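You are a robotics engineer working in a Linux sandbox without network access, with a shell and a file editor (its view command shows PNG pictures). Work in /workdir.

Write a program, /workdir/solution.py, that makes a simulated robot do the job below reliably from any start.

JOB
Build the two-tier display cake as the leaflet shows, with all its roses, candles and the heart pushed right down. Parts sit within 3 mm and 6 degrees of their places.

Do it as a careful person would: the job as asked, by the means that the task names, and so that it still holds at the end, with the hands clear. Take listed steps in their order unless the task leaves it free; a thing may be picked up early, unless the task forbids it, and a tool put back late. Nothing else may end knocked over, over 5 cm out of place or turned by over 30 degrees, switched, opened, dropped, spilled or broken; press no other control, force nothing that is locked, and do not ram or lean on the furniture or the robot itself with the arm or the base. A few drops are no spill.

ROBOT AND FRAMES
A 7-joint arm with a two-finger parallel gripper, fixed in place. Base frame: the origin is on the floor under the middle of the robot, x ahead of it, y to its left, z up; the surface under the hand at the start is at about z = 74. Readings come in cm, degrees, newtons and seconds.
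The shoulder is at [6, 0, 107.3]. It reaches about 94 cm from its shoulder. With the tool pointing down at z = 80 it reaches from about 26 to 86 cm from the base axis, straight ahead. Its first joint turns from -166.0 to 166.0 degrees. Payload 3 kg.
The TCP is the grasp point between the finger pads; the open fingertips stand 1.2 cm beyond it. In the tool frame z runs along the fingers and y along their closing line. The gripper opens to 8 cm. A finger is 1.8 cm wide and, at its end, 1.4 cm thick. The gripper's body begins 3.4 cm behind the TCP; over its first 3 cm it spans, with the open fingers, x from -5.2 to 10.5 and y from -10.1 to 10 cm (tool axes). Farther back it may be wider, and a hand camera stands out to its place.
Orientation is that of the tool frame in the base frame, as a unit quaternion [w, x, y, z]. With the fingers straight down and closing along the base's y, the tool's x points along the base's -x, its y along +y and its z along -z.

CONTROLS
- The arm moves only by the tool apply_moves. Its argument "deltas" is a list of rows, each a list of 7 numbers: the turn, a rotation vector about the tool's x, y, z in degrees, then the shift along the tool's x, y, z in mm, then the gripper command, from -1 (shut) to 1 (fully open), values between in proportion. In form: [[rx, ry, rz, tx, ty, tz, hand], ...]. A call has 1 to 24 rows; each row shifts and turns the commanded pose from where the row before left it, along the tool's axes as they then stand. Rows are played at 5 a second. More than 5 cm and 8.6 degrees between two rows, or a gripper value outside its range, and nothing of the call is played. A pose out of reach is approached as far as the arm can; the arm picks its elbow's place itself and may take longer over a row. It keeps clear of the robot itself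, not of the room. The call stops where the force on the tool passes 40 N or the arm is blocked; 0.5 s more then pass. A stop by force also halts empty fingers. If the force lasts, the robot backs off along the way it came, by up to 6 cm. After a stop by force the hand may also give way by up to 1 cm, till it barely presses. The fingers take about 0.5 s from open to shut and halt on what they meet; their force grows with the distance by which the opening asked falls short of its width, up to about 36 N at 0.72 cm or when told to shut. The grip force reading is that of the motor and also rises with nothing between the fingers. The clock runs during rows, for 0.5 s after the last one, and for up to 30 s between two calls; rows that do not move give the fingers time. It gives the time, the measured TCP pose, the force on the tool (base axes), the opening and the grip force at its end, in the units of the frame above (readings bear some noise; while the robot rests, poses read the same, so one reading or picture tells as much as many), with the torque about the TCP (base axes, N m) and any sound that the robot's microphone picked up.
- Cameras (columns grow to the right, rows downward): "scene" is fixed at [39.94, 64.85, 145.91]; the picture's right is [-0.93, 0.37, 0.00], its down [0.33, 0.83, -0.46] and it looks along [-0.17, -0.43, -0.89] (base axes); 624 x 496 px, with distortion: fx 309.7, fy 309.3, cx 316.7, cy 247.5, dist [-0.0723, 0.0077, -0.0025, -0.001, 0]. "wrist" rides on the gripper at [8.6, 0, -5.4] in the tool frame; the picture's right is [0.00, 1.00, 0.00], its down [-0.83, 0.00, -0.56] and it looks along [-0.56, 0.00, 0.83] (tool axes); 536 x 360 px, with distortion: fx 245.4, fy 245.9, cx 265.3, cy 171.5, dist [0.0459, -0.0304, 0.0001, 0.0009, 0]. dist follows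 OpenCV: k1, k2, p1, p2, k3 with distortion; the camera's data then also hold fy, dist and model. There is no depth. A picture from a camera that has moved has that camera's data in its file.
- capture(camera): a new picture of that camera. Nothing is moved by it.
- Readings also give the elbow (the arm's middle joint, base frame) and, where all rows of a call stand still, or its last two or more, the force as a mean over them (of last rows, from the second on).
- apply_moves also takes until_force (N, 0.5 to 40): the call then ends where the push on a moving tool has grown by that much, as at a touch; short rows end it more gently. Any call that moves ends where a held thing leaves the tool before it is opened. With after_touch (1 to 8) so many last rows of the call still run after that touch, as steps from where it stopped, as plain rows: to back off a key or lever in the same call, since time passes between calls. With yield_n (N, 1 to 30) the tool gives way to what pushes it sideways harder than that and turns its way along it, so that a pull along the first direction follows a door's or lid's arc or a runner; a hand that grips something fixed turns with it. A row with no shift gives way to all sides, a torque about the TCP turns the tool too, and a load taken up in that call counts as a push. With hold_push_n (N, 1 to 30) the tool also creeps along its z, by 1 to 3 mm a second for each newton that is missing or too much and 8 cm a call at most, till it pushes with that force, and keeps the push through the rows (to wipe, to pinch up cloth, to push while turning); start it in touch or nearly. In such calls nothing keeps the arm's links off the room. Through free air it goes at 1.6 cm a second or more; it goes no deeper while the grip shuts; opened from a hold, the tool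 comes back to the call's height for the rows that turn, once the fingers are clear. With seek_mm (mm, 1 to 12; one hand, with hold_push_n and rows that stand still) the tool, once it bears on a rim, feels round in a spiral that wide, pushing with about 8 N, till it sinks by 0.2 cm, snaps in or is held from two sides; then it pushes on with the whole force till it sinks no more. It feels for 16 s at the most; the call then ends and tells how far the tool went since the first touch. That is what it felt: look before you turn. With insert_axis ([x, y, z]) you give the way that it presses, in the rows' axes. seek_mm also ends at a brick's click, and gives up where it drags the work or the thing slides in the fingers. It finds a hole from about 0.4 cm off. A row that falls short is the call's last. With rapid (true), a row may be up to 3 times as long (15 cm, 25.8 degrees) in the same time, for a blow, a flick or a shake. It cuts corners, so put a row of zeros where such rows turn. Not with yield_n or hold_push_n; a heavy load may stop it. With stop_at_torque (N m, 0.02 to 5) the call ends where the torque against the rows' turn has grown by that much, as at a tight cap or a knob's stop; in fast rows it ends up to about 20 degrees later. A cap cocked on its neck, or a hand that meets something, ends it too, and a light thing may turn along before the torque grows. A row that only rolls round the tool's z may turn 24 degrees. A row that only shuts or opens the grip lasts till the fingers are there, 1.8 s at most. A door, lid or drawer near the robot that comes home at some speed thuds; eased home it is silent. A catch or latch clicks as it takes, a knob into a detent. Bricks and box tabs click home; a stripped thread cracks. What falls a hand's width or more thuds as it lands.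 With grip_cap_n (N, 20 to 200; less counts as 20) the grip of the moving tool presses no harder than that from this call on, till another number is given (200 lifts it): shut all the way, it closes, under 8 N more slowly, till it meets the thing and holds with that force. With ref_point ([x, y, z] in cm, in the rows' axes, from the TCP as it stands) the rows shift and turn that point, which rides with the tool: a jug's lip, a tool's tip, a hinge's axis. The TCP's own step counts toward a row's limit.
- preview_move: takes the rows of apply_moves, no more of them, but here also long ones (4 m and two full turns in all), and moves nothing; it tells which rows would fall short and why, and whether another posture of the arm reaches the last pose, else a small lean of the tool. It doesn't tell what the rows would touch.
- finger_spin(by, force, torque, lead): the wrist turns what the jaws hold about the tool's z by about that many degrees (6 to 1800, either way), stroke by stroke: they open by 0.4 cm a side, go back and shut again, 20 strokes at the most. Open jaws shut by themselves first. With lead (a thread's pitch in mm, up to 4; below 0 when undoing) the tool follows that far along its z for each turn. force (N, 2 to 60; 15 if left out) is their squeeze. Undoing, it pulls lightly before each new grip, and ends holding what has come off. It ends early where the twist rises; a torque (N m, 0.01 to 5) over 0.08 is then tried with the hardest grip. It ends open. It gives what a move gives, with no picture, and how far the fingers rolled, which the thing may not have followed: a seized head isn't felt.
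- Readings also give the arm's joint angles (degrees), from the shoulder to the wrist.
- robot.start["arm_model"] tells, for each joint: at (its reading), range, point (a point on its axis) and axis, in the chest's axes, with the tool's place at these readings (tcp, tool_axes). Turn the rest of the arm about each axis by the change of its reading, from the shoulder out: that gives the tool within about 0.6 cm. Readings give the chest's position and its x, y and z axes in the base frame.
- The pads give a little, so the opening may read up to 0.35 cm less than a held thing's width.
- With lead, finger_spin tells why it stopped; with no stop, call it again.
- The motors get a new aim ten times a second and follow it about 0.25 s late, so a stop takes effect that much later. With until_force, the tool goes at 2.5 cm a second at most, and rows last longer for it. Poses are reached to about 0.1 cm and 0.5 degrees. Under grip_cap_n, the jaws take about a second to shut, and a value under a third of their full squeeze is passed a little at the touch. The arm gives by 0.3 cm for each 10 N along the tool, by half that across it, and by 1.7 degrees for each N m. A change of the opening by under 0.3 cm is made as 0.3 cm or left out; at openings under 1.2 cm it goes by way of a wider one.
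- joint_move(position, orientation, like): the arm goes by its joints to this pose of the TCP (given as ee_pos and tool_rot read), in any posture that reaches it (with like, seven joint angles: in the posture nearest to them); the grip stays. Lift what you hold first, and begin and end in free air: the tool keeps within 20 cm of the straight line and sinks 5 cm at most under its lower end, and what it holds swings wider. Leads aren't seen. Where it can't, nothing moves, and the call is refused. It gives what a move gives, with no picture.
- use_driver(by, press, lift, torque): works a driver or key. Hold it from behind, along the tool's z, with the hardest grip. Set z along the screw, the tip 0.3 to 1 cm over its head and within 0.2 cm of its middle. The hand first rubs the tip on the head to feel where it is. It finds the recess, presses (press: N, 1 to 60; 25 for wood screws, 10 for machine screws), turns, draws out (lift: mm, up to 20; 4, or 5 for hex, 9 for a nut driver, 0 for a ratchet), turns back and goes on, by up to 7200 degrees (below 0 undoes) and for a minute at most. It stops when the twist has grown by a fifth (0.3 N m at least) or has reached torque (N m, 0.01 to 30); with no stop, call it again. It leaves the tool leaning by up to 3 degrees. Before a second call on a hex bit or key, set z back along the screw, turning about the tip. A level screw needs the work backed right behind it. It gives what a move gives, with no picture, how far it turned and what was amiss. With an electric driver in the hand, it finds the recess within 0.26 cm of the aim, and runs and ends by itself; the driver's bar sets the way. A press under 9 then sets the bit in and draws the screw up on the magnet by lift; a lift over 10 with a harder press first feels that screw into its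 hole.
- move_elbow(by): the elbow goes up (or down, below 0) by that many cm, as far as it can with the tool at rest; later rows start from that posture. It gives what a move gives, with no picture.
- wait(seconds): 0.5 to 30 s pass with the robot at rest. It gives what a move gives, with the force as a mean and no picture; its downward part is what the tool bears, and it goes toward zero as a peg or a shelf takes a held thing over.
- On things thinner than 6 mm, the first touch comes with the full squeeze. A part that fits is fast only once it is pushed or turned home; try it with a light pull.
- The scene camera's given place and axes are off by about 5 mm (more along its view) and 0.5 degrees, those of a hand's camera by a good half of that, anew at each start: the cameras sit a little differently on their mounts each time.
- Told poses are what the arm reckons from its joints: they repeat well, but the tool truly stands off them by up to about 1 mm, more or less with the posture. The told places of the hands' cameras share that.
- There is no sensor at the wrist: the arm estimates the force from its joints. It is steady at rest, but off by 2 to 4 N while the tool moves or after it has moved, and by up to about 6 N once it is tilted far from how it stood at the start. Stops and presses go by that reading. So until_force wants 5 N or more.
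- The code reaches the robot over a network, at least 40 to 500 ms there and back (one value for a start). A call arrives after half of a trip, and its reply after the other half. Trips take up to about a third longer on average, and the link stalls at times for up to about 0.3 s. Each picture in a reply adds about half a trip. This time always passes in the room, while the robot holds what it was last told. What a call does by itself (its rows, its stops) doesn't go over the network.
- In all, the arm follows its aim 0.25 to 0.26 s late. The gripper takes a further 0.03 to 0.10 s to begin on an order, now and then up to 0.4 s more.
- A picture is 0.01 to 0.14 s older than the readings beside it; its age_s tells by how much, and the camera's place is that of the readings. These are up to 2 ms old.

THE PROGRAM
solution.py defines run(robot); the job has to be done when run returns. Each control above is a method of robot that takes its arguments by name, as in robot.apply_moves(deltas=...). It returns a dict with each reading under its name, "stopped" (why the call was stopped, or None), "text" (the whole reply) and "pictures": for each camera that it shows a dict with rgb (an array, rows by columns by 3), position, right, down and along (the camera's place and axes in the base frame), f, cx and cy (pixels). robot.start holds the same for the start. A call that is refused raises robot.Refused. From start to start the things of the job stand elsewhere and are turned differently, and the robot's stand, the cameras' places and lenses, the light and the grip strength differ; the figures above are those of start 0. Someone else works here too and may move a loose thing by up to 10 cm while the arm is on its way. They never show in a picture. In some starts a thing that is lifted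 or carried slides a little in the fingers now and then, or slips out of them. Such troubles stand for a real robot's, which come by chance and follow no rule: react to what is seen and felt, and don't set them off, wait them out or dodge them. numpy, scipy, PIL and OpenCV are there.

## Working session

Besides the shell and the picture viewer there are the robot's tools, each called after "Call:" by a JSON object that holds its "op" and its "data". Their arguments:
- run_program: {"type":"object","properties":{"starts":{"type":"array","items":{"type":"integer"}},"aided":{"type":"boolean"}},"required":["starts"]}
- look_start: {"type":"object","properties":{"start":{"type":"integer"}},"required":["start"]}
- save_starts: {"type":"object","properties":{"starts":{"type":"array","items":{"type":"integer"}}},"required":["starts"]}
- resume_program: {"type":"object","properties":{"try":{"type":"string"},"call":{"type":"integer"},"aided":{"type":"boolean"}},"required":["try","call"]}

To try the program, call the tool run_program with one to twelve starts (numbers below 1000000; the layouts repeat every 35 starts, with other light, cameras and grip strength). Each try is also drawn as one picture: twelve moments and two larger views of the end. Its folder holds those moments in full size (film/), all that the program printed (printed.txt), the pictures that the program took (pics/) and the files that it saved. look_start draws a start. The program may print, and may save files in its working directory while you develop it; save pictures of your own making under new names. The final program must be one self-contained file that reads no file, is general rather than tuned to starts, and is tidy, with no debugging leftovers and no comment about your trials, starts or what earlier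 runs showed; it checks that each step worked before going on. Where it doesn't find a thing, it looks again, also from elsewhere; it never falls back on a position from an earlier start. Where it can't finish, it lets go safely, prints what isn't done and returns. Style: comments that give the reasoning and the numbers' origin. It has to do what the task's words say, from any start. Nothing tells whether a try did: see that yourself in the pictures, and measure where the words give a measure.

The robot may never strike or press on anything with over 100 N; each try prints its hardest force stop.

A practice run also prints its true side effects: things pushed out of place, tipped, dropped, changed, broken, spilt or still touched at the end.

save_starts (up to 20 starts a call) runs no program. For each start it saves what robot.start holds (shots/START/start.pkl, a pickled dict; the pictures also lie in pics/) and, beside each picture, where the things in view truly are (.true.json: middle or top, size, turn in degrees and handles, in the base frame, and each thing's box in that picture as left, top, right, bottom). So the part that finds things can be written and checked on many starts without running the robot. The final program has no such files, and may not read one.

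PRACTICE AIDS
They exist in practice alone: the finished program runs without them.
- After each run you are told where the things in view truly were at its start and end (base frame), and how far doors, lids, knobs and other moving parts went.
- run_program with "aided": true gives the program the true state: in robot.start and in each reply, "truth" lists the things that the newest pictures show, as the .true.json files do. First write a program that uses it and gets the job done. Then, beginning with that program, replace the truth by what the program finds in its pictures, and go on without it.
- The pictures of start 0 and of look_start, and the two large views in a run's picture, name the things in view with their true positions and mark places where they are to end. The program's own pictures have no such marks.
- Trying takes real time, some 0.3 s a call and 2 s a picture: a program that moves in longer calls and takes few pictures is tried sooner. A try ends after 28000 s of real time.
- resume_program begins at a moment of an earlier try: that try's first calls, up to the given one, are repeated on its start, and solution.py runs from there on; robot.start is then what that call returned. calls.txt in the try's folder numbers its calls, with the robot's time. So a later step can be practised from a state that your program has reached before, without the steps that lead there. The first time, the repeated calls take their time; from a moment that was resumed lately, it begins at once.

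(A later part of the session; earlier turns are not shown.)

```bash
cd /workdir; cat dev/p3.py dev/p4.py
```

```text
# --------------------------------------------------------------------------------------
# The kit (cm), measured on close pictures of the parts
# --------------------------------------------------------------------------------------

CAKE_TOP, CAKE_RADIUS, BOARD_RADIUS = TABLE + 8.2, 9.7, 11.8
DIAGONALS = np.array([heading(45 + 90 * i) for i in range(4)])
AXES = np.array([heading(90 * i) for i in range(4)])
PILLAR_HOLES, ROSE_HOLES = 6.21 * DIAGONALS, 7.81 * AXES
CAKE_HOLES = np.vstack([PILLAR_HOLES, ROSE_HOLES])
CAKE_BORES = np.array([0.55] * 4 + [0.25] * 4)


def spot_cake(view):
    """A first idea of the cake: a pale disc with four big and four small holes."""
    sheet = Sheet(np.array([50.0, 5.0, CAKE_TOP]), 80, 0.2)
    light, seen = sheet.draw(view, view.rgb.mean(2))
    around = cv2.morphologyEx(light, cv2.MORPH_CLOSE, disc_kernel(5))
    dark = cv2.GaussianBlur((1 - light / (around + 1)) * seen, (0, 0), 1.0).astype(np.float32)
    # A hole is a dark dot with an even, pale surround.
    ring = disc_kernel(9) - np.pad(disc_kernel(6), 3)
    even = cv2.erode(light, ring) / (cv2.dilate(light, ring) + 1)
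    pale = around > 0.55 * np.percentile(light[seen], 99)
    dots = np.array([sheet.point(*cell) for cell in peaks(dark * (even > 0.6) * pale, 5, 0.2, 60)])
    near = cv2.dilate(dark, disc_kernel(2)) * (even > 0.6)
    best, best_score = None, 0.0
    for a in dots:
        for b in dots:
            # Neighbouring pillar holes are 8.56 apart; the scene camera's errors allow 6 %.
            if abs(np.linalg.norm(b - a) - 8.56) < 0.5:
                centre = (a + b) / 2 + np.cross(UP, b - a) / 2
                holes = centre + CAKE_HOLES @ frame(UP, b - a).T * np.linalg.norm(b - a) / 8.56
                cells = np.round((holes - sheet.centre) / sheet.step).astype(int) + sheet.count
                cells = np.clip(cells, 0, 2 * sheet.count)
                score = np.minimum(near[cells[:, 1], cells[:, 0]] / (0.6 * CAKE_BORES), 1).sum()
                if score > best_score:
                    best, best_score = (centre, wrap(azimuth(b - a), 90)), score
    return best, best_score


def dark_spot(view, light, mouth, bore, reach=0.45):
    """The pixel in the middle of a hole's dark bore near `mouth`, or None."""
    sheet = Sheet(mouth, bore + reach + 0.35, 0.04)
    patch, seen = sheet.draw(view, light)
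    radius = np.hypot(sheet.x, sheet.y)
    if not seen[radius < bore + 0.3].all():
        return None
    ratio = patch / np.percentile(patch[seen], 65)
    smooth = cv2.GaussianBlur(ratio, (0, 0), 0.4 * bore / sheet.step)
    darkest = np.unravel_index(np.argmin(np.where(radius < reach, smooth, 9)), ratio.shape)
    if smooth[darkest] > 0.68:
        return None
    # The chamfer round the bore is nearly as light as the top, so cut below its level.
    cut = (smooth[darkest] + 0.88) / 2
    labels = ndimage.label(ratio < cut + 0.06)[0]
    blob = labels == labels[darkest]
    weight = np.clip((cut - ratio) / 0.12 + 0.5, 0, 1) * blob
    area = weight.sum() * sheet.step ** 2 / (np.pi * bore ** 2)
    if not labels[darkest] or not 0.3 < area < 1.7 or blob[[0, -1]].any() or blob[:, [0, -1]].any():
        return None
    return view.project(sheet.point(*ndimage.center_of_mass(weight)))


CH = [0.17, 0.15]
def spot_points(view, mouths):
    """Where the dark spots of holes lie: the bore begins 0.2 down, inside a 0.15 wide chamfer.

    From a slant the near rim hides a part of the bore, and the spot seems less deep.
    """
    ray = mouths - view.place
    slope = np.hypot(ray[:, 0], ray[:, 1]) / np.abs(ray[:, 2]) + 1e-6
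    return mouths - UP * np.minimum(CH[0], (CH[0] + CH[1] / slope) / 2)[:, None]


def lock_holes(view, light, centre, yaw, holes, bores, reach, turns):
    """The shift (up to `reach`) and turn that put a pattern of holes on the darkest dots."""
    sheet = Sheet(centre, np.abs(holes).max() * 1.45 + reach + 1, 0.08)
    patch, seen = sheet.draw(view, light)
    around = cv2.morphologyEx(patch, cv2.MORPH_CLOSE, disc_kernel((bores.max() + 0.3) / sheet.step))
    dark = cv2.GaussianBlur(((1 - patch / (around + 1)) * seen).astype(np.float32), (0, 0), 2.0)
    n, best = int(reach / sheet.step), (-1.0, centre, yaw)
    for by in turns:
        cells = np.round(holes @ turn(UP, yaw + by).T / sheet.step).astype(int) + sheet.count
        score = sum(dark[y - n:y + n + 1, x - n:x + n + 1] for x, y, _ in cells)
        row, column = np.unravel_index(np.argmax(score), score.shape)
        if score[row, column] > best[0]:
            shift = np.array([column - n, row - n, 0]) * sheet.step
            best = (score[row, column], centre + shift, yaw + by)
    return best[1:]


def sight_holes(view, centre, yaw, holes, bores, reach=1.0, turns=range(-8, 9, 2)):
    """The holes of a pattern that one picture shows, as (places in the pattern, pixels)."""
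    light = view.rgb.mean(2)
    centre, yaw = lock_holes(view, light, centre, yaw, holes, bores, reach, turns)
    mouths = centre + holes @ turn(UP, yaw).T
    spots = [dark_spot(view, light, mouth, bore) for mouth, bore in zip(mouths, bores)]
    found = [i for i, spot in enumerate(spots) if spot is not None]
    return holes[found], np.array([spots[i] for i in found]).reshape(-1, 2), centre, yaw


def hole_misses(view, holes, pixels, centre, yaw):
    return (view.project(spot_points(view, centre + holes @ turn(UP, yaw).T)) - pixels).ravel()


def calibrate(views, centre, yaw):
    """The hand camera's true mount and the cake's place, from views with the hand turned."""
    sights = [(view, *sight_holes(view, centre, yaw, CAKE_HOLES, CAKE_BORES, 2.5)[:2])
              for view in views]
    sights = [s for s in sights if len(s[1]) >= 4]
    if len(sights) < 3:
        raise Setback("too few of the cake's holes are seen")

    def misses(x):
        out = []
        for view, holes, pixels in sights:
            view.remount(x[:6])
            out.append(hole_misses(view, holes, pixels, at_height(x[6:8], CAKE_TOP), x[8]))
        # The mount is told to about 3 mm and 0.3 degrees; a pixel's miss is about 0.5.
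        return np.concatenate(out + [x[:3] / 0.6, x[3:6] / 0.01])

    fit = least_squares(misses, [0] * 6 + [centre[0], centre[1], yaw], loss="soft_l1",
                        x_scale=[0.1] * 3 + [0.005] * 3 + [0.1, 0.1, 1])
    return fit.x[:6], at_height(fit.x[6:8], CAKE_TOP), fit.x[8], float(np.sqrt(np.mean(fit.fun ** 2)))


# --------------------------------------------------------------------------------------
# The things' shapes, as convex pieces (cm, measured on close pictures and by touch)
# --------------------------------------------------------------------------------------

class Turned:
    """A round piece, given by (height, radius) along the thing's own z."""

    def __init__(self, colour, *profile):
        self.colour = colour
        heights, radii = np.array(profile, float).T
        self.low, self.high, self.radius = heights[0], heights[-1], radii.max()
        circle = np.array([heading(a) for a in range(0, 360, 18 if self.radius < 2 else 6)])
        self.corners = np.vstack([circle * r + UP * z for z, r in profile])

    def solid(self, p, R):
        return Can(p + R[:, 2] * self.low, p + R[:, 2] * self.high, self.radius)


class Angular:
    """Any other convex piece, given by its corners."""

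    def __init__(self, colour, corners):
        self.colour, self.corners = colour, corners

    def solid(self, p, R):
        low, high = self.corners.min(0), self.corners.max(0)
        return Box(p + R @ (low + high) / 2, R, high - low)


def brick(colour, length, width, height):
    return Angular(colour, box_skin((-length / 2, length / 2), (-width / 2, width / 2),
                                    (0, height), 4))


def heart_half(side):
    lobe = [(side * 0.87 + 0.92 * x, 8.65 + 0.92 * z) for x, z, _ in map(heading, range(0, 360, 20))]
    return Angular("gold", np.array([(x, y, z) for x, z in lobe + [(0, 6.45)] for y in (-0.4, 0.4)]))


# Spiked parts have their origin at the spike's tip, the others in the middle of their foot.
# The first piece has the colour that the thing is sought by.
SHAPES = {
    "rose": [Turned("red", (2.8, 1.2), (3.3, 1.3), (3.8, 1.15), (4.2, 0.7)),
             Turned("green", (2.4, 0.85), (2.7, 1.22), (2.8, 1.22)),
             Turned("white", (0, 0.05), (0.4, 0.27), (2.4, 0.27))],
    "pillar": [Turned("white", (3.25, 0.85), (6.75, 0.85)),
               Turned("white", (0, 0.25), (0.5, 0.52), (2.4, 0.52)),
               Turned("white", (2.4, 1.1), (3.1, 1.1), (3.25, 0.85)),
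               Turned("white", (6.75, 0.85), (6.95, 1.1), (7.55, 1.1)),
               Turned("white", (7.55, 0.4), (8.1, 0.4), (8.3, 0.25))],
    "candle": [Turned("orange", (3.3, 0.52), (8.3, 0.52), (8.7, 0.2)),
               Turned("white", (2.4, 0.75), (3.3, 0.75)),
               Turned("white", (0, 0.05), (0.4, 0.27), (2.4, 0.27))],
    "heart": [heart_half(1), heart_half(-1),
              Turned("gold", (2.75, 0.22), (6.8, 0.22)),
              Turned("gold", (2.35, 0.68), (2.75, 0.68)),
              Turned("gold", (0, 0.05), (0.4, 0.25), (2.35, 0.25))],
    "plate": [Turned("white", (0, 7.5), (0.4, 7.5)), Turned("white", (0.4, 5.5), (1.2, 5.5))],
    "tier": [Turned("pink", (5.4, 4.3), (5.9, 4.3)), Turned("pink", (0, 5), (5.3, 5)),
             Turned("white", (5.35, 4.9), (5.6, 5.0), (5.85, 4.85))],
    "cake": [Turned("white", (1.2, 9.9), (8.2, 9.9)), Turned("white", (0, 11.8), (1.2, 11.8))],
    "block": [brick("wood", 15, 15, 3)],
    "bar": [brick("wood", 20, 4.5, 3)],
    "riser": [Turned("wood", (0, 3.5), (3, 3.5))],
    "leaflet": [brick("white", 42, 0.4, 29.7)]}


class Thing:
    """A thing of one of these shapes, with the place and the axes of its own frame."""

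    def __init__(self, kind, p, R=np.eye(3)):
        self.kind, self.p, self.R = kind, np.asarray(p, float), R
        self.pieces = SHAPES[kind]

    def point(self, local):
        return self.p + np.asarray(local, float) @ self.R.T

    def moved(self, shift, R=np.eye(3), about=np.zeros(3)):
        return Thing(self.kind, about + R @ (self.p - about) + shift, R @ self.R)

    @property
    def axis(self):
        return self.R[:, 2]

    @property
    def yaw(self):
        return azimuth(self.R[:, 0])

    @cached_property
    def bodies(self):
        return [self.point(piece.corners) for piece in self.pieces]

    @cached_property
    def middle(self):
        corners = np.vstack([piece.corners for piece in self.pieces])
        return self.point((corners.min(0) + corners.max(0)) / 2)

    @cached_property
    def solids(self):
        return [piece.solid(self.p, self.R) for piece in self.pieces]


# --------------------------------------------------------------------------------------
# Fitting a shape's outline to the edges in pictures
# --------------------------------------------------------------------------------------

def outline(thing, view, screens):
    """Visible points on a thing's outline: own-frame places, outward normals, their pieces."""
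    found, hulls = [], []
    for number, body in enumerate(thing.bodies):
        if ((body - view.place) @ view.axes[:, 2]).min() < 1:
            continue
        pixels = view.project(body)
        ring = cv2.convexHull(pixels.astype(np.float32), returnPoints=False).ravel()
        sides = np.roll(pixels[ring], -1, 0) - pixels[ring]
        lengths = np.linalg.norm(sides, axis=1) + 1e-9
        normals = sides[:, ::-1] * [1, -1] / lengths[:, None]
        ends = np.cumsum(lengths)
        along = np.arange(0, ends[-1], max(2.0, ends[-1] / 160))
        side = np.searchsorted(ends, along)
        share = (1 - (ends[side] - along) / lengths[side])[:, None]
        corners = thing.pieces[number].corners
        places = corners[ring][side] * (1 - share) + corners[np.roll(ring, -1)][side] * share
        found.append((places, normals[side], np.full(len(side), number)))
        hulls.append((number, normals, (pixels[ring] * normals).sum(1)))
    if not found:
        return np.empty((0, 3)), np.empty((0, 2)), np.empty(0, int)
    places, normals, numbers = (np.concatenate(column) for column in zip(*found))
    points = thing.point(places)
    pixels = view.project(points)
    keep = view.shows(pixels + 2 * normals) & view.shows(pixels - 2 * normals)
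    for number, facing, offsets in hulls:
        keep &= (numbers == number) | ((pixels @ facing.T - offsets).max(1) > 0.7)
    to_eye = (view.place - points) / np.linalg.norm(view.place - points, axis=1)[:, None]
    sight = points[:, None] + to_eye[:, None] * np.geomspace(0.6, 16, 11)[:, None]
    for solid in screens:
        if solid.distance(thing.middle) < 22:
            keep &= solid.distance(sight).min(1) > 0.1
    return places[keep], normals[keep], numbers[keep]


def edges(thing, view, places, normals, numbers, span):
    """Along each normal, within `span` pixels: the best edge's offset and strength.

    Also how much more like the piece's colour it is inside of the outline than outside.
    """
    steps = np.arange(-span - 2, span + 2.1, 0.5)
    line = view.project(thing.point(places))[:, None] + steps[:, None] * normals[:, None]
    beside = normals[:, None, ::-1] * [1, -1]
    colours = sum(view.read(view.rgb, line + beside * by) for by in (-1, 0, 1)) / 3
    like = np.zeros(line.shape[:2])
    for number in np.unique(numbers):
        image = view.classes[thing.pieces[number].colour]
        like[numbers == number] = view.read(image, line[numbers == number])
    change = np.linalg.norm(colours[:, 4:] - colours[:, :-4], axis=2)
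    before, here, after = change[:, 1:-3], change[:, 2:-2], change[:, 3:-1]
    inside, outside, offsets = like[:, :-8], like[:, 8:], steps[4:-4]
    # A change of 40 grey levels is a sure edge: stronger ones mustn't outweigh it by much.
    score = ((here >= before) & (here > after)) * here / (here + 25) \
        * (0.2 + inside) * (1.3 - outside) * np.exp(-(offsets / span) ** 2)
    rows, best = np.arange(len(line)), np.argmax(score, 1)
    a, b, c = before[rows, best], here[rows, best], after[rows, best]
    offset = offsets[best] + 0.25 * np.clip((c - a) / np.maximum(2 * b - a - c, 1e-3), -1, 1)
    middle = len(offsets) // 2
    return offset, b * (score[rows, best] > 0), like[:, middle + 1] - like[:, middle + 8]


class Fit:
    """A thing moved so that its outline lies on the edges that some views show.

    `slack` tells how far off it may have been: cm along and degrees about `axes`, round
    `pivot`. `screens` are solids that may hide it. Of the result, `support` is the share of
    the outline that lies on edges, `contrast` how well the colours agree, `count` how many
    points of the outline were seen.
    """

    def __init__(self, thing, views, slack, screens=(), spans=(6, 4, 3, 2, 2), axes=np.eye(3),
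                 pivot=None):
        self.start, self.views, self.screens, self.axes = thing, views, screens, axes
        self.pivot = thing.middle if pivot is None else pivot
        self.slack = np.concatenate([slack[:3], np.radians(slack[3:])])
        self.change = np.zeros(6)
        for span in spans:
            self.improve(span)
        self.thing = self.posed(self.change)
        misses, strengths, contrasts, _ = self.measure(2)
        self.count = len(misses)
        self.support = float(np.sum((np.abs(misses) < 1.2) & (strengths > 10)) / max(self.count, 20))
        self.contrast = float(contrasts.sum() / max(self.count, 20))

    def posed(self, change):
        shift, spin = (change * self.slack).reshape(2, 3)
        return self.start.moved(self.axes @ shift, turn_by(self.axes @ spin), self.pivot)

    def measure(self, span):
        thing = self.posed(self.change)
        nudged = [self.posed(self.change + 1e-3 * np.eye(6)[i]) for i in range(6)]
        found = [(np.empty(0), np.empty(0), np.empty(0), np.empty((0, 6)))]
        for view in self.views:
            places, normals, numbers = outline(thing, view, self.screens)
            if len(places):
                pixels = view.project(thing.point(places))
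                slopes = [((view.project(other.point(places)) - pixels) * normals).sum(1) / 1e-3
                          for other in nudged]
                found.append((*edges(thing, view, places, normals, numbers, span),
                              np.column_stack(slopes)))
        return [np.concatenate(column) for column in zip(*found)]

    def improve(self, span):
        misses, strengths, _, slopes = self.measure(span)
        # Shading makes a whole outline seem up to a pixel fatter or thinner: a seventh unknown.
        slopes = np.column_stack([slopes, np.full(len(misses), 0.7)])
        # Neighbours err alike, so a whole outline counts as 25 points good to half a pixel.
        trust = ramp(strengths, 5, 20) * min(1, 25 / max(len(misses), 1)) / 0.5 ** 2
        step = np.zeros(7)
        for _ in range(4):
            weights = trust / (1 + ((misses - slopes @ step) / (0.4 * span)) ** 2)
            step = np.linalg.solve(slopes.T * weights @ slopes + np.eye(7),
                                   slopes.T @ (weights * misses) - np.append(self.change, 0))
        self.change = self.change + step[:6]


# --------------------------------------------------------------------------------------
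# Searching the table
# --------------------------------------------------------------------------------------

def resting(kind, tilt, height):
    return Thing(kind, UP * height, turn([1, 0, 0], tilt))


# How each thing can come to rest on a level surface, and the turn after which it looks alike.
RESTS = {"rose": [(resting("rose", 67, 0.08), 360), (resting("rose", 180, 4.2), 1)],
         "pillar": [(resting("pillar", 90, 1.1), 360)],
         "candle": [(resting("candle", 92.7, 0.88), 360)],
         "heart": [(resting("heart", 93, 0.83), 360)],
         "plate": [(resting("plate", 0, 3), 1), (resting("plate", 0, 0), 1)],
         "tier": [(resting("tier", 0, 0), 1)],
         "cake": [(resting("cake", 0, 0), 1)],
         "block": [(resting("block", 0, 0), 90)],
         "bar": [(resting("bar", 0, 0), 180)],
         "riser": [(resting("riser", 0, 0), 1)]}
ON_SURFACE = np.array([2, 2, 0.02, 0.3, 0.3, 15])


def footprint(thing):
    """Seen from above: sample points in each colour of a thing and just round it."""
    step = 0.05
    half = int((np.abs(np.vstack(thing.bodies) - thing.middle)[:, :2].max() + 1.5) / step)
    canvas = np.zeros((2 * half, 2 * half), np.uint8)
    colours = list(dict.fromkeys(piece.colour for piece in thing.pieces))
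    for piece, body in sorted(zip(thing.pieces, thing.bodies), key=lambda pair: pair[1][:, 2].max()):
        cells = np.round((body - thing.middle)[:, :2] / step + half).astype(np.int32)
        cv2.fillConvexPoly(canvas, cv2.convexHull(cells), 1 + colours.index(piece.colour))

    def sample(mask):
        cells = np.argwhere(mask)[:, ::-1]
        return (cells[np.random.default_rng(0).permutation(len(cells))[:70]] - half) * step

    away = ndimage.distance_transform_edt(canvas == 0) * step
    inside = {colour: sample(canvas == 1 + i) for i, colour in enumerate(colours)
              if (canvas == 1 + i).sum() * step ** 2 > 0.6}
    return inside, sample((away > 0.3) & (away < 1.0))


def blend(sheet, views, covered, colours):
    """The colour classes on a sheet, as a mean of the views that see each cell."""
    total, maps = np.zeros(sheet.x.shape), {colour: 0 for colour in colours}
    for view, mask in zip(views, covered):
        pixels = view.project(sheet.points)
        ray = sheet.points - view.place
        # A steep, near view is sharper and less upset by a thing's height.
        weight = (ray[..., 2] / (ray * ray).sum(-1)) ** 2 * view.shows(pixels) \
            * (view.read(mask.astype(np.float32), pixels) < 0.5)
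        total += weight
        for colour in colours:
            maps[colour] += weight * view.read(view.classes[colour], pixels)
    return {colour: (maps[colour] / (total + 1e-12)).astype(np.float32) for colour in colours}, total > 0


def match(sheet, maps, seen, cells, inside, outside, yaws):
    """For each cell the best yaw of a footprint, and how well it then agrees (0 to 1)."""
    shares = {colour: 0.3 if i else 1.0 for i, colour in enumerate(inside)}
    scores = []
    for yaw in yaws:
        def mean(points, colour):
            offsets = np.round(points @ turn(UP, yaw)[:2, :2].T / sheet.step).astype(int)
            row, column = np.moveaxis(np.clip(cells[:, None] + offsets[:, ::-1], 0, 2 * sheet.count), -1, 0)
            return maps[colour][row, column].sum(1) / (seen[row, column].sum(1) + 1e-6), \
                seen[row, column].mean(1)

        score = 0
        for colour, points in inside.items():
            (within, shown), (around, shown_around) = mean(points, colour), mean(outside, colour)
            score = score + shares[colour] * (within - around) * ramp(shown, 0.15, 0.8) \
                * ramp(shown_around, 0.1, 0.4)
        scores.append(score / sum(shares.values()))
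    return np.asarray(yaws)[np.argmax(scores, 0)], np.max(scores, 0)


def search(kind, views, others, centre, half, surface=TABLE, least=0.2):
    """Likely poses of a thing that rests within `half` cm of a centre, the best first."""
    covered = [view.shadow([body for other in others for body in other.bodies
                            if body[:, 2].max() > surface + 0.5], 2) for view in views]
    found = []
    for rest, period in RESTS[kind]:
        inside, outside = footprint(rest)
        size = np.abs(outside).max()
        # Upright things are known by their top, lying ones by their widest section.
        height = rest.bodies[0][:, 2].max() if rest.axis[2] > 0.99 else rest.bodies[0][:, 2].mean()
        sheet = Sheet(at_height(centre, surface + height), half + size, 0.25 if size < 6.5 else 0.5)
        maps, seen = blend(sheet, views, covered, inside)
        main = next(iter(maps.values()))
        blur = 0.8 / sheet.step if rest.axis[2] < 0.99 else 0.4 * size / sheet.step
        bump = cv2.GaussianBlur(main, (0, 0), blur) - cv2.GaussianBlur(main, (0, 0), 2.5 * blur)
        bump = cv2.dilate(bump, disc_kernel(4)) * (np.hypot(sheet.x, sheet.y) < half)
        cells = np.argwhere(bump > 0.04)
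        cells = cells[np.argsort(-bump[bump > 0.04])[:5000]]
        if not len(cells):
            continue
        yaws, scores = match(sheet, maps, seen, cells, inside, outside,
                             np.arange(0, period, min(12, 70 / size)))
        for i in np.argsort(-scores)[:np.sum(scores > least)]:
            place = sheet.point(*cells[i])
            if all(np.linalg.norm(level(place - thing.middle)) > 1.8 or thing.axis[2] != rest.axis[2]
                   for _, thing in found):
                shift = at_height(place - rest.middle, surface)
                found.append((scores[i], rest.moved(shift, turn(UP, yaws[i]), level(rest.middle))))
    return [thing for _, thing in sorted(found, key=lambda f: -f[0])]
```

```bash
cd /workdir; cat dev/p5.py dev/x_common.py dev/x6.py
```

```text
# --------------------------------------------------------------------------------------
# Getting about without touching anything
# --------------------------------------------------------------------------------------

NO_LOAD = np.empty((0, 3))


class Pilot:
    """Plans and makes free moves among the solids that are known to stand on the table."""

    def __init__(self, arm):
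        self.arm = arm
        self.solids = {}
        self.load = NO_LOAD

    def obstacles(self, but=()):
        return [s for name, group in self.solids.items() if name not in but for s in group]

    def room(self, p, R, opening, but=(), load=None, floors=()):
        """Clearance of the hand and its load from the solids, and from what it works on.

        The table, and the solids named in `floors`, have heights that are known well:
        the fingers may go much nearer to them.
        """
        load = self.load if load is None else load
        points = np.vstack([hand_points(opening), load]) @ R.T + p
        below = [solid for name in floors for solid in self.solids.get(name, ())]
        return (gap(points, self.obstacles((*but, *floors))),
                min(points[:, 2].min() - TABLE, gap(points, below)))

    def slide(self, posture, poses, but=()):
        """The postures along a straight move, or None where the arm can't follow it."""
        track = []
        for p, R in poses:
            posture = follow(posture, p, R)
            if posture is None or arm_gap(posture, self.obstacles(but)) < 0.5:
                return None
            track.append(posture)
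        return track

    def exits(self, p, R, posture, opening):
        """Places in free air that a straight move joins to a pose, as (length, posture)."""
        inward = unit(level(SHOULDER - p))
        first = min(self.room(p, R, opening))
        found = [(0.0, posture)] if first >= 2.5 else []
        for way in (UP, -R[:, 2], unit(UP + 0.6 * inward), unit(0.4 * UP + inward)):
            q = posture
            for length in (1.5, 3, 5, 7.5, 10, 13, 16, 20, 24, 29, 34):
                clear = min(self.room(p + way * length, R, opening))
                track = self.slide(q, [(p + way * length, R)])
                if track is None or clear < min(first - 0.05, 1.0):
                    break
                q = track[0]
                if clear >= 2.5:
                    found.append((length + (0 if way is UP else 2), q))
        return found

    def swing_is_free(self, start, end, opening):
        solids = self.obstacles()
        count = int(np.abs(end - start).max() / 3) + 2
        for t in sorted(np.linspace(0, 1, count), key=lambda t: abs(t - 0.5)):
            q = start + (end - start) * t
            # The real path may differ a little from the planned one, most in its middle.
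            wanted = 2.4 + 0.5 * min(1, 6 * min(t, 1 - t))
            if min(self.room(*forward(q), opening)) < wanted or arm_gap(q, solids) < 1.5:
                return False
        return True

    def line_is_free(self, p, R, posture, opening):
        arm = self.arm
        vector = turn_vector(arm.R.T @ R)
        count = int(max(np.linalg.norm(p - arm.p) / 1.5, angle_of(arm.R.T @ R) / 6)) + 1
        poses = [(arm.p + (p - arm.p) * t, arm.R @ turn_by(vector * t))
                 for t in np.linspace(0, 1, count + 1)]
        rooms = [min(self.room(*pose, opening)) for pose in poses]
        if min(rooms) < min(rooms[0] - 0.05, rooms[-1] - 0.05, 2.0):
            return False
        track = self.slide(arm.q, poses)
        return (track is not None and np.abs(track[-1] - posture).max() < 30
                and max(strain(q) for q in track) < max(strain(arm.q), strain(posture)) + 2)

    def route(self, p, R, posture):
        """The postures between which to swing, on the way from here to a pose."""
        arm, opening = self.arm, self.arm.width
        outs, ins = self.exits(arm.p, arm.R, arm.q, opening), self.exits(p, R, posture, opening)
        pairs = sorted(((a + b, i, j) for i, (a, _) in enumerate(outs)
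                        for j, (b, _) in enumerate(ins)))
        for _, i, j in pairs[:150:2] + pairs[150::9]:
            if self.swing_is_free(outs[i][1], ins[j][1], opening):
                return [outs[i][1], ins[j][1]]
        # Else by way of a folded posture, high and near the base.
        for _, out in outs[::-3]:
            for _, into in ins[::-3]:
                folded = np.array([(out[0] + into[0]) / 2, -15, 0, 115, 0, 90,
                                   (out[6] + into[6]) / 2])
                if self.swing_is_free(out, folded, opening) \
                        and self.swing_is_free(folded, into, opening):
                    return [out, folded, into]
        raise Setback("no free way to %s" % np.round(p))

    def swing(self, goal, depth=0):
        """joint_move, in halves where it would stray far or is refused."""
        start = self.arm.q
        ends = forward(start)[0], forward(goal)[0]
        middle = forward((start + goal) / 2)[0]
        if np.linalg.norm(middle - np.mean(ends, 0)) < 9 or depth > 2:
            try:
                if not self.arm.swing_to(goal):
                    raise Setback("stopped on the way: %s" % self.arm.stopped)
                return
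            except self.arm.robot.Refused:
                if depth > 2:
                    raise Setback("the arm can't swing there")
        self.swing((start + goal) / 2, depth + 1)
        self.swing(goal, depth + 1)

    def travel(self, p, R, posture=None):
        """Takes the hand to a pose by a free way."""
        arm = self.arm
        posture = best_posture(p, R) if posture is None else posture
        if posture is None:
            raise Setback("%s is out of reach" % np.round(p))
        if angle_of(arm.R.T @ R) > 60 or not self.line_is_free(p, R, posture, arm.width):
            way = self.route(p, R, posture)
            out = forward(way[0])[0]
            if np.linalg.norm(out - arm.p) > 0.5 and not arm.glide(out):
                raise Setback("stopped on the way: %s" % arm.stopped)
            for goal in way[1:]:
                self.swing(goal)
        if np.linalg.norm(p - arm.p) > 0.3 or angle_of(arm.R.T @ R) > 1.5:
            if not arm.glide(p, R):
                raise Setback("stopped on the way: %s" % arm.stopped)

    def sight_is_free(self, eye, target):
        line = target + (eye - target) * np.linspace(2.5 / np.linalg.norm(eye - target), 1, 30)[:, None]
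        return gap(line, self.obstacles()) > 0.3

    def viewpoint(self, target, distance, slants=(0, 15, 30), avoid=()):
        """An easy pose from which the camera sees `target` in the middle of its picture.

        `avoid` lists camera places that were used already: a new view should differ.
        """
        choices = []
        for slant in slants:
            for side in range(0, 360, 45) if slant else [0]:
                out = UP * np.cos(np.radians(slant)) + heading(side) * np.sin(np.radians(slant))
                eye = target + out * distance
                if any(angle_between(out, used - target) < 20 for used in avoid):
                    continue
                hidden = 0 if self.sight_is_free(eye, target) else 6
                for roll in range(0, 360, 20):
                    # Aimed 7 degrees off, since the fingers fill the picture's lower edge.
                    R = frame(-out, heading(roll)) @ turn([1, 0, 0], -7) @ CAMERA_AXES.T
                    p = eye - R @ CAMERA_PLACE
                    q = best_posture(p, R)
                    if q is not None:
                        cost = (strain(q) + np.abs(q - self.arm.q).max() / 60 + hidden
                                + abs(slant - slants[0]) / 12)
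                        choices.append((cost, p, R, q))
        for _, p, R, q in sorted(choices, key=lambda c: c[0]):
            if min(self.room(p, R, self.arm.width)) > 2.5 and arm_gap(q, self.obstacles()) > 2:
                return p, R, q
        return None

    def choose(self, candidates, opening, but=(), load=None, floors=(), rise=6.0, need=0.3):
        """The best of some working poses, each given as (cost, p, R, note).

        The hand must come straight down to it from `rise` above. Returns the total cost,
        p, R, the note and the posture at the top, or None.
        """
        best = None
        for prior, p, R, note in sorted(candidates, key=lambda c: c[0]):
            if best and prior >= best[0]:
                break
            q = best_posture(p, R)
            if q is None or (best and prior + strain(q) / 2 >= best[0]):
                continue
            clear, floor = self.room(p, R, opening, but, load, floors)
            if clear < need or floor < 0.08:
                continue
            poses = [(p + UP * h, R) for h in np.linspace(0, rise, int(rise / 1.5) + 2)]
            clear = min(self.room(*pose, opening, but, load, floors)[0] for pose in poses)
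            track = self.slide(q, poses) if clear >= need else None
            if track:
                cost = prior + max(strain(q), strain(track[-1])) / 2 + 3 * max(0, 1.2 - clear) ** 2
                if not best or cost < best[0]:
                    best = (cost, p, R, note, track[-1])
        return best

import pickle, time
np.set_printoptions(precision=2, suppress=True, linewidth=200)
class X:
    def __init__(s, robot):
        s.robot = robot; s.arm = Arm(robot); s.pilot = Pilot(s.arm); s.data = []; s.T = []; s.mount = np.zeros(6)
    def snap(s, name, extra=None):
        r = s.robot.capture(camera="wrist"); pic = dict(r["pictures"]["wrist"]); s.T = r.get("truth", [])
        s.data.append((name, pic, s.arm.p, s.arm.R, s.arm.q, s.arm.width, s.T, extra)); return View(pic, s.mount)
    def both(s):
        T = {}
        for c in ("scene", "wrist"):
            for t in s.robot.capture(camera=c)["truth"]: T[(t["name"], tuple(t["centre"]))] = t
        return list(T.values())
    def save(s): pickle.dump(dict(data=s.data, mount=s.mount, C=s.C, F=s.F), open("data.pkl", "wb"))
    def frame_up(s, C, yaw):
        rad = azimuth(C - SHOULDER); Y = heading(rad + wrap(yaw - rad, 90)); Xd = np.cross(Y, UP); C0 = at_height(C, TABLE)
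        s.C, s.F = C, np.column_stack([Xd, Y, UP]); F = s.F; lean = turn(Xd, -30) @ F; S = s.pilot.solids
        S["leaflet"] = [Box(C0 + Y * 20.3 + lean @ [0, 1, 16], lean, (43, 2, 32))]
        S["walls"] = [Box(C0 + Y * 91 + UP * 50, F, (400, 100, 200)), Box(C0 - Xd * 111 + UP * 50, F, (100, 400, 200))]
        S["cake"] = [Can(C0, C0 + UP * 8.2, 10), Can(C0, C0 + UP * 1.2, 11.8)]
        S["bar"] = [Box(C0 + F @ [-25, -9, 1.5], F, (20.5, 4.7, 3))]
    def world(s, T):
        S = s.pilot.solids
        for k in [k for k in S if k not in ("leaflet", "walls", "cake", "bar", "block")]: del S[k]
        for i, t in enumerate(T):
            c = np.array(t["centre"]); n = t["name"]; t["key"] = n + str(i); h = t["size"][2] / 2
            if n in ("cake candle", "top tier", "separator plate", "sugar rose") or (n in ("cake pillar", "heart topper") and t["tilt"] < 20):
                S[t["key"]] = [Can(c - UP * h, c + UP * h, t["size"][0] / 2 if n != "cake candle" else 0.6)]
            elif n in ("cake pillar", "heart topper"):
                a = heading(t["yaw"] + 90); S[t["key"]] = [Can(c - a * h, c + a * h, 1.1)]
        if "block" not in S:
            cs = [t for t in T if t["name"] == "cake candle" and t["centre"][2] < 80]
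            if len(cs) == 4:
                Fb = turn(UP, cs[0]["yaw"]); S["block"] = [Box(at_height(np.mean([t["centre"] for t in cs], 0), 75.5) + Fb @ [0, -2.6, 0], Fb, (15, 15, 3))]
    def look(s, name, target, d, slants=(0, 15, 30)):
        s.pilot.travel(*s.pilot.viewpoint(target, d, slants)); return s.snap(name)
    def begin(s):
        arm, pilot = s.arm, s.pilot
        (C, yaw), _ = max([spot_cake(View(s.robot.start["pictures"][c])) for c in ("wrist", "scene")], key=lambda f: f[1])
        s.frame_up(C, yaw); s.world(s.robot.start["truth"])
        C, yaw = spot_cake(s.look("top", C, 22))[0]
        p = C + UP * 9; R = frame(-UP, -unit(level(C - SHOULDER))); R = R @ turn([0, 0, 1], 100 - best_posture(p, R)[6])
        pilot.travel(p, R); V = []
        for k in range(4):
            if k: arm.glide(p, arm.R @ turn([0, 0, 1], -90), turn_pace=20)
            V.append(s.snap("cal%d" % k))
        s.mount, C, yaw, rms = calibrate(V, C, yaw); s.frame_up(C, yaw); print("cal", s.mount[:3], C, round(yaw, 2), round(rms, 2))
    def st(s, tag):
        a = s.arm; print(tag, a.p, "F", a.force, "w", a.width, a.stopped or "", [l for l in a.reply["text"].split("\n") if "sound" in l or "click" in l or "heard" in l])
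    def tell(s, name, near):
        c = [t for t in s.T if t["name"] == name]
        if c: t = min(c, key=lambda t: np.linalg.norm(np.array(t["centre"]) - near)); print("   true", name, np.array(t["centre"]) - at_height(near, 0), "yaw", t["yaw"], "tilt", t["tilt"])
    def profile(s, depth, step=0.15, limit=22):
        a = s.arm; z0 = a.p[2]; out = []; f0 = None
        for i in range(int(depth / step)):
            a.play([[0, 0, 0, *(10 * a.R.T @ (-UP * step))], [0] * 6, [0] * 6]); f0 = a.force if f0 is None else f0
            f = a.force - f0; out.append("%.2f:%.1f/%.1f" % (z0 - a.p[2], f[2], np.hypot(*f[:2])))
            if "click" in a.reply["text"]: out.append("CLICK")
            if f[2] > limit or a.stopped: break
        print("   ", " ".join(out))

TIER_HOLES = np.vstack([np.zeros(3), 3.39 * DIAGONALS]); TIER_BORES = np.full(5, 0.26)
def tier_pose(v, c, yaw, reach=2.5, turns=range(-44, 46, 3)):
    h, px, c, yaw = sight_holes(v, c, yaw, TIER_HOLES, TIER_BORES, reach, turns)
    g = least_squares(lambda u: hole_misses(v, h, px, at_height(u, c[2]), u[2]), [*c[:2], yaw])
    return at_height(g.x, c[2]), g.x[2], len(h)
def pinch(b, side, slope, th):
    y = side * (heading(b) * np.cos(np.radians(slope)) - UP * np.sin(np.radians(slope))); z0 = unit(-UP + y * y[2]); x0 = np.cross(y, z0)
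    z = z0 * np.cos(np.radians(th)) + x0 * np.sin(np.radians(th)); return np.column_stack([np.cross(y, z), y, z])
def run(robot):
    x = X(robot); arm, pilot = x.arm, x.pilot
    x.mount = np.array(MOUNT); x.frame_up(np.array([63.47, -8.12, 82.2]), 0.1)
    try:
        T = x.both(); x.world(T); t = [t for t in T if t["name"] == "top tier"][0]; top = at_height(t["centre"], 79.5); yaw = 0
        pilot.solids["upper"] = [Can(x.C, x.C + UP * 6.2, 7.5)]
        w = 5 / np.cos(np.radians(21)) + 0.2; arm.set_opening(w)
        C = [(0, top - pinch(b + 3 * s, s, 21, 44) @ [-0.85, -s * w / 2, 1.15], pinch(b + 3 * s, s, 21, 44), (b, s)) for b in range(0, 360, 45) for s in (1, -1)]
        _, p, R, (b, s), q = pilot.choose(C, w, but=(t["key"],), rise=15); print(b, s); k = np.array([-0.85, -s * w / 2, 1.15])
        pilot.travel(p + UP * 15, R, q); arm.glide(p + UP * 4); top, yaw, n = tier_pose(x.snap("hover"), top, yaw); p = top - R @ k
        arm.glide(p + UP * 0.5, R); arm.settle(p + UP * 0.5, R); arm.glide(p - UP * 0.3, pace=0.15); arm.opening = 4.0; arm.play([[0] * 6] * 6, grip_cap_n=20); x.st("pinch")
        pc = arm.p; x.snap("pinched"); x.tell("top tier", top)
        arm.shift(UP * 0.7, pace=0.1); arm.shift(UP * 14.7, pace=1.5); x.snap("up"); x.tell("top tier", top); x.st("up")
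        arm.glide(at_height(x.C + pc - top, arm.p[2]), turn(UP, 1 - yaw) @ R, pace=1.5); x.snap("over"); x.tell("top tier", x.C)
        arm.shift(-UP * 0.7); x.profile(1.5, 0.15, 8); x.snap("down"); x.tell("top tier", x.C); x.st("down")
        arm.set_opening(w + 0.4); arm.shift(UP * 3); x.snap("free"); x.tell("top tier", x.C)
        del pilot.solids[t["key"]]; pilot.solids["upper"].append(Can(x.C, x.C + UP * 10.95, 5))
        v = x.look("tier top", x.C + UP * 11, 16); top, yaw, n = tier_pose(v, at_height(x.C, 93.15), 0); print(top, yaw, n)
        # heart
        h = [t for t in T if t["name"] == "heart topper"][0]; c = np.array(h["centre"]); x.look("heart", c, 14); x.look("heart2", c, 14, (45,)); h2 = [t for t in x.T if t["name"] == "heart topper"][0]; print(h2)
        tip = heading(h["yaw"] + 90); al = 42; z = -UP * np.cos(np.radians(al)) + tip * np.sin(np.radians(al)); R = frame(z, tip)
        g = c - tip * 0.3; p = g - R @ [-0.4, 0, 0.8]; arm.set_opening(2.5); low = (hand_points(2.5) @ R.T + p)[:, 2].min(); p = p + UP * (74.12 - low)
        print("room", pilot.room(p, R, 2.5, but=(h["key"],)), "lift", 74.12 - low)
        pilot.travel(p + UP * 5, R); x.snap("h hover"); arm.glide(p + UP * 0.6, R); arm.settle(p + UP * 0.6, R); arm.glide(p, R, pace=0.2); arm.squeeze(20); x.st("heart grip"); x.snap("h grip"); x.tell("heart topper", c)
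        axis = R.T @ unit(tip + UP * 0.052); tl = R.T @ (c - arm.p) + axis * 4.75
        arm.shift(UP * 6, pace=1); x.snap("h up"); x.tell("heart topper", c); del pilot.solids[h["key"]]
        R2 = frame(-UP, x.F[:, 1]) @ frame(axis, [0, 0, 1]).T; p2 = top - R2 @ tl
        pilot.travel(p2 + UP * 3, R2); arm.settle(p2 + UP * 1, R2); x.snap("h over"); x.tell("heart topper", top); arm.glide(p2 + UP * 0.15, pace=0.3); x.profile(3.2, 0.2, 14); x.snap("h in"); x.tell("heart topper", top)
        arm.set_opening(2.5); arm.shift(-R2[:, 2] * 5); x.snap("h free"); x.tell("heart topper", top)
        pilot.solids["heart"] = [Box(top + UP * 5.7, x.F, (3.6, 0.5, 3)), Can(top, top + UP * 5, 0.3)]
        for i, cd in enumerate([t for t in T if t["name"] == "cake candle"][:2]):
            c = np.array(cd["centre"]); x.look("candle", c, 16, (40,)); c = np.array(min([t["centre"] for t in x.T if t["name"] == "cake candle"], key=lambda u: np.linalg.norm(u - c))); g = at_height(c, 74.6 + 7.2); arm.set_opening(2.2)
            _, p, R, _, q = pilot.choose([(0, g, frame(-UP, heading(a)), a) for a in range(0, 360, 15)], 2.2, but=(cd["key"],), floors=("block",))
            pilot.travel(p + UP * 6, R, q); x.snap("c hover"); arm.glide(p + UP * 2, R); arm.settle(p + UP * 2, R); arm.glide(p, R, pace=0.6); arm.squeeze(20); x.st("candle grip"); tl = R.T @ (at_height(c, 74.6) - arm.p); x.snap("c grip")
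            arm.shift(UP * 9, pace=1); x.snap("c up"); del pilot.solids[cd["key"]]; hole = top + turn(UP, yaw) @ TIER_HOLES[2 + i]
            _, p, R, _, q = pilot.choose([(0, hole - UP * 2.4 - frame(-UP, heading(a)) @ tl, frame(-UP, heading(a)), a) for a in range(0, 360, 15)], 2.0, rise=9)
            pilot.travel(p + UP * 9, R, q); arm.glide(p + UP * 3.4, R); arm.settle(p + UP * 3.4, R); x.snap("c over"); x.tell("cake candle", hole); arm.glide(p + UP * 2.55, pace=0.3); x.profile(3.2, 0.2, 14); x.snap("c in"); x.tell("cake candle", hole)
            arm.set_opening(2.0); arm.shift(UP * 6); x.snap("c free"); x.tell("cake candle", hole); pilot.solids["c%d" % i] = [Can(hole, hole + UP * 6.3, 0.55)]
        x.look("end", top, 22, (50,)); x.look("end2", top, 22, (15,))
    finally:
        x.save()
```

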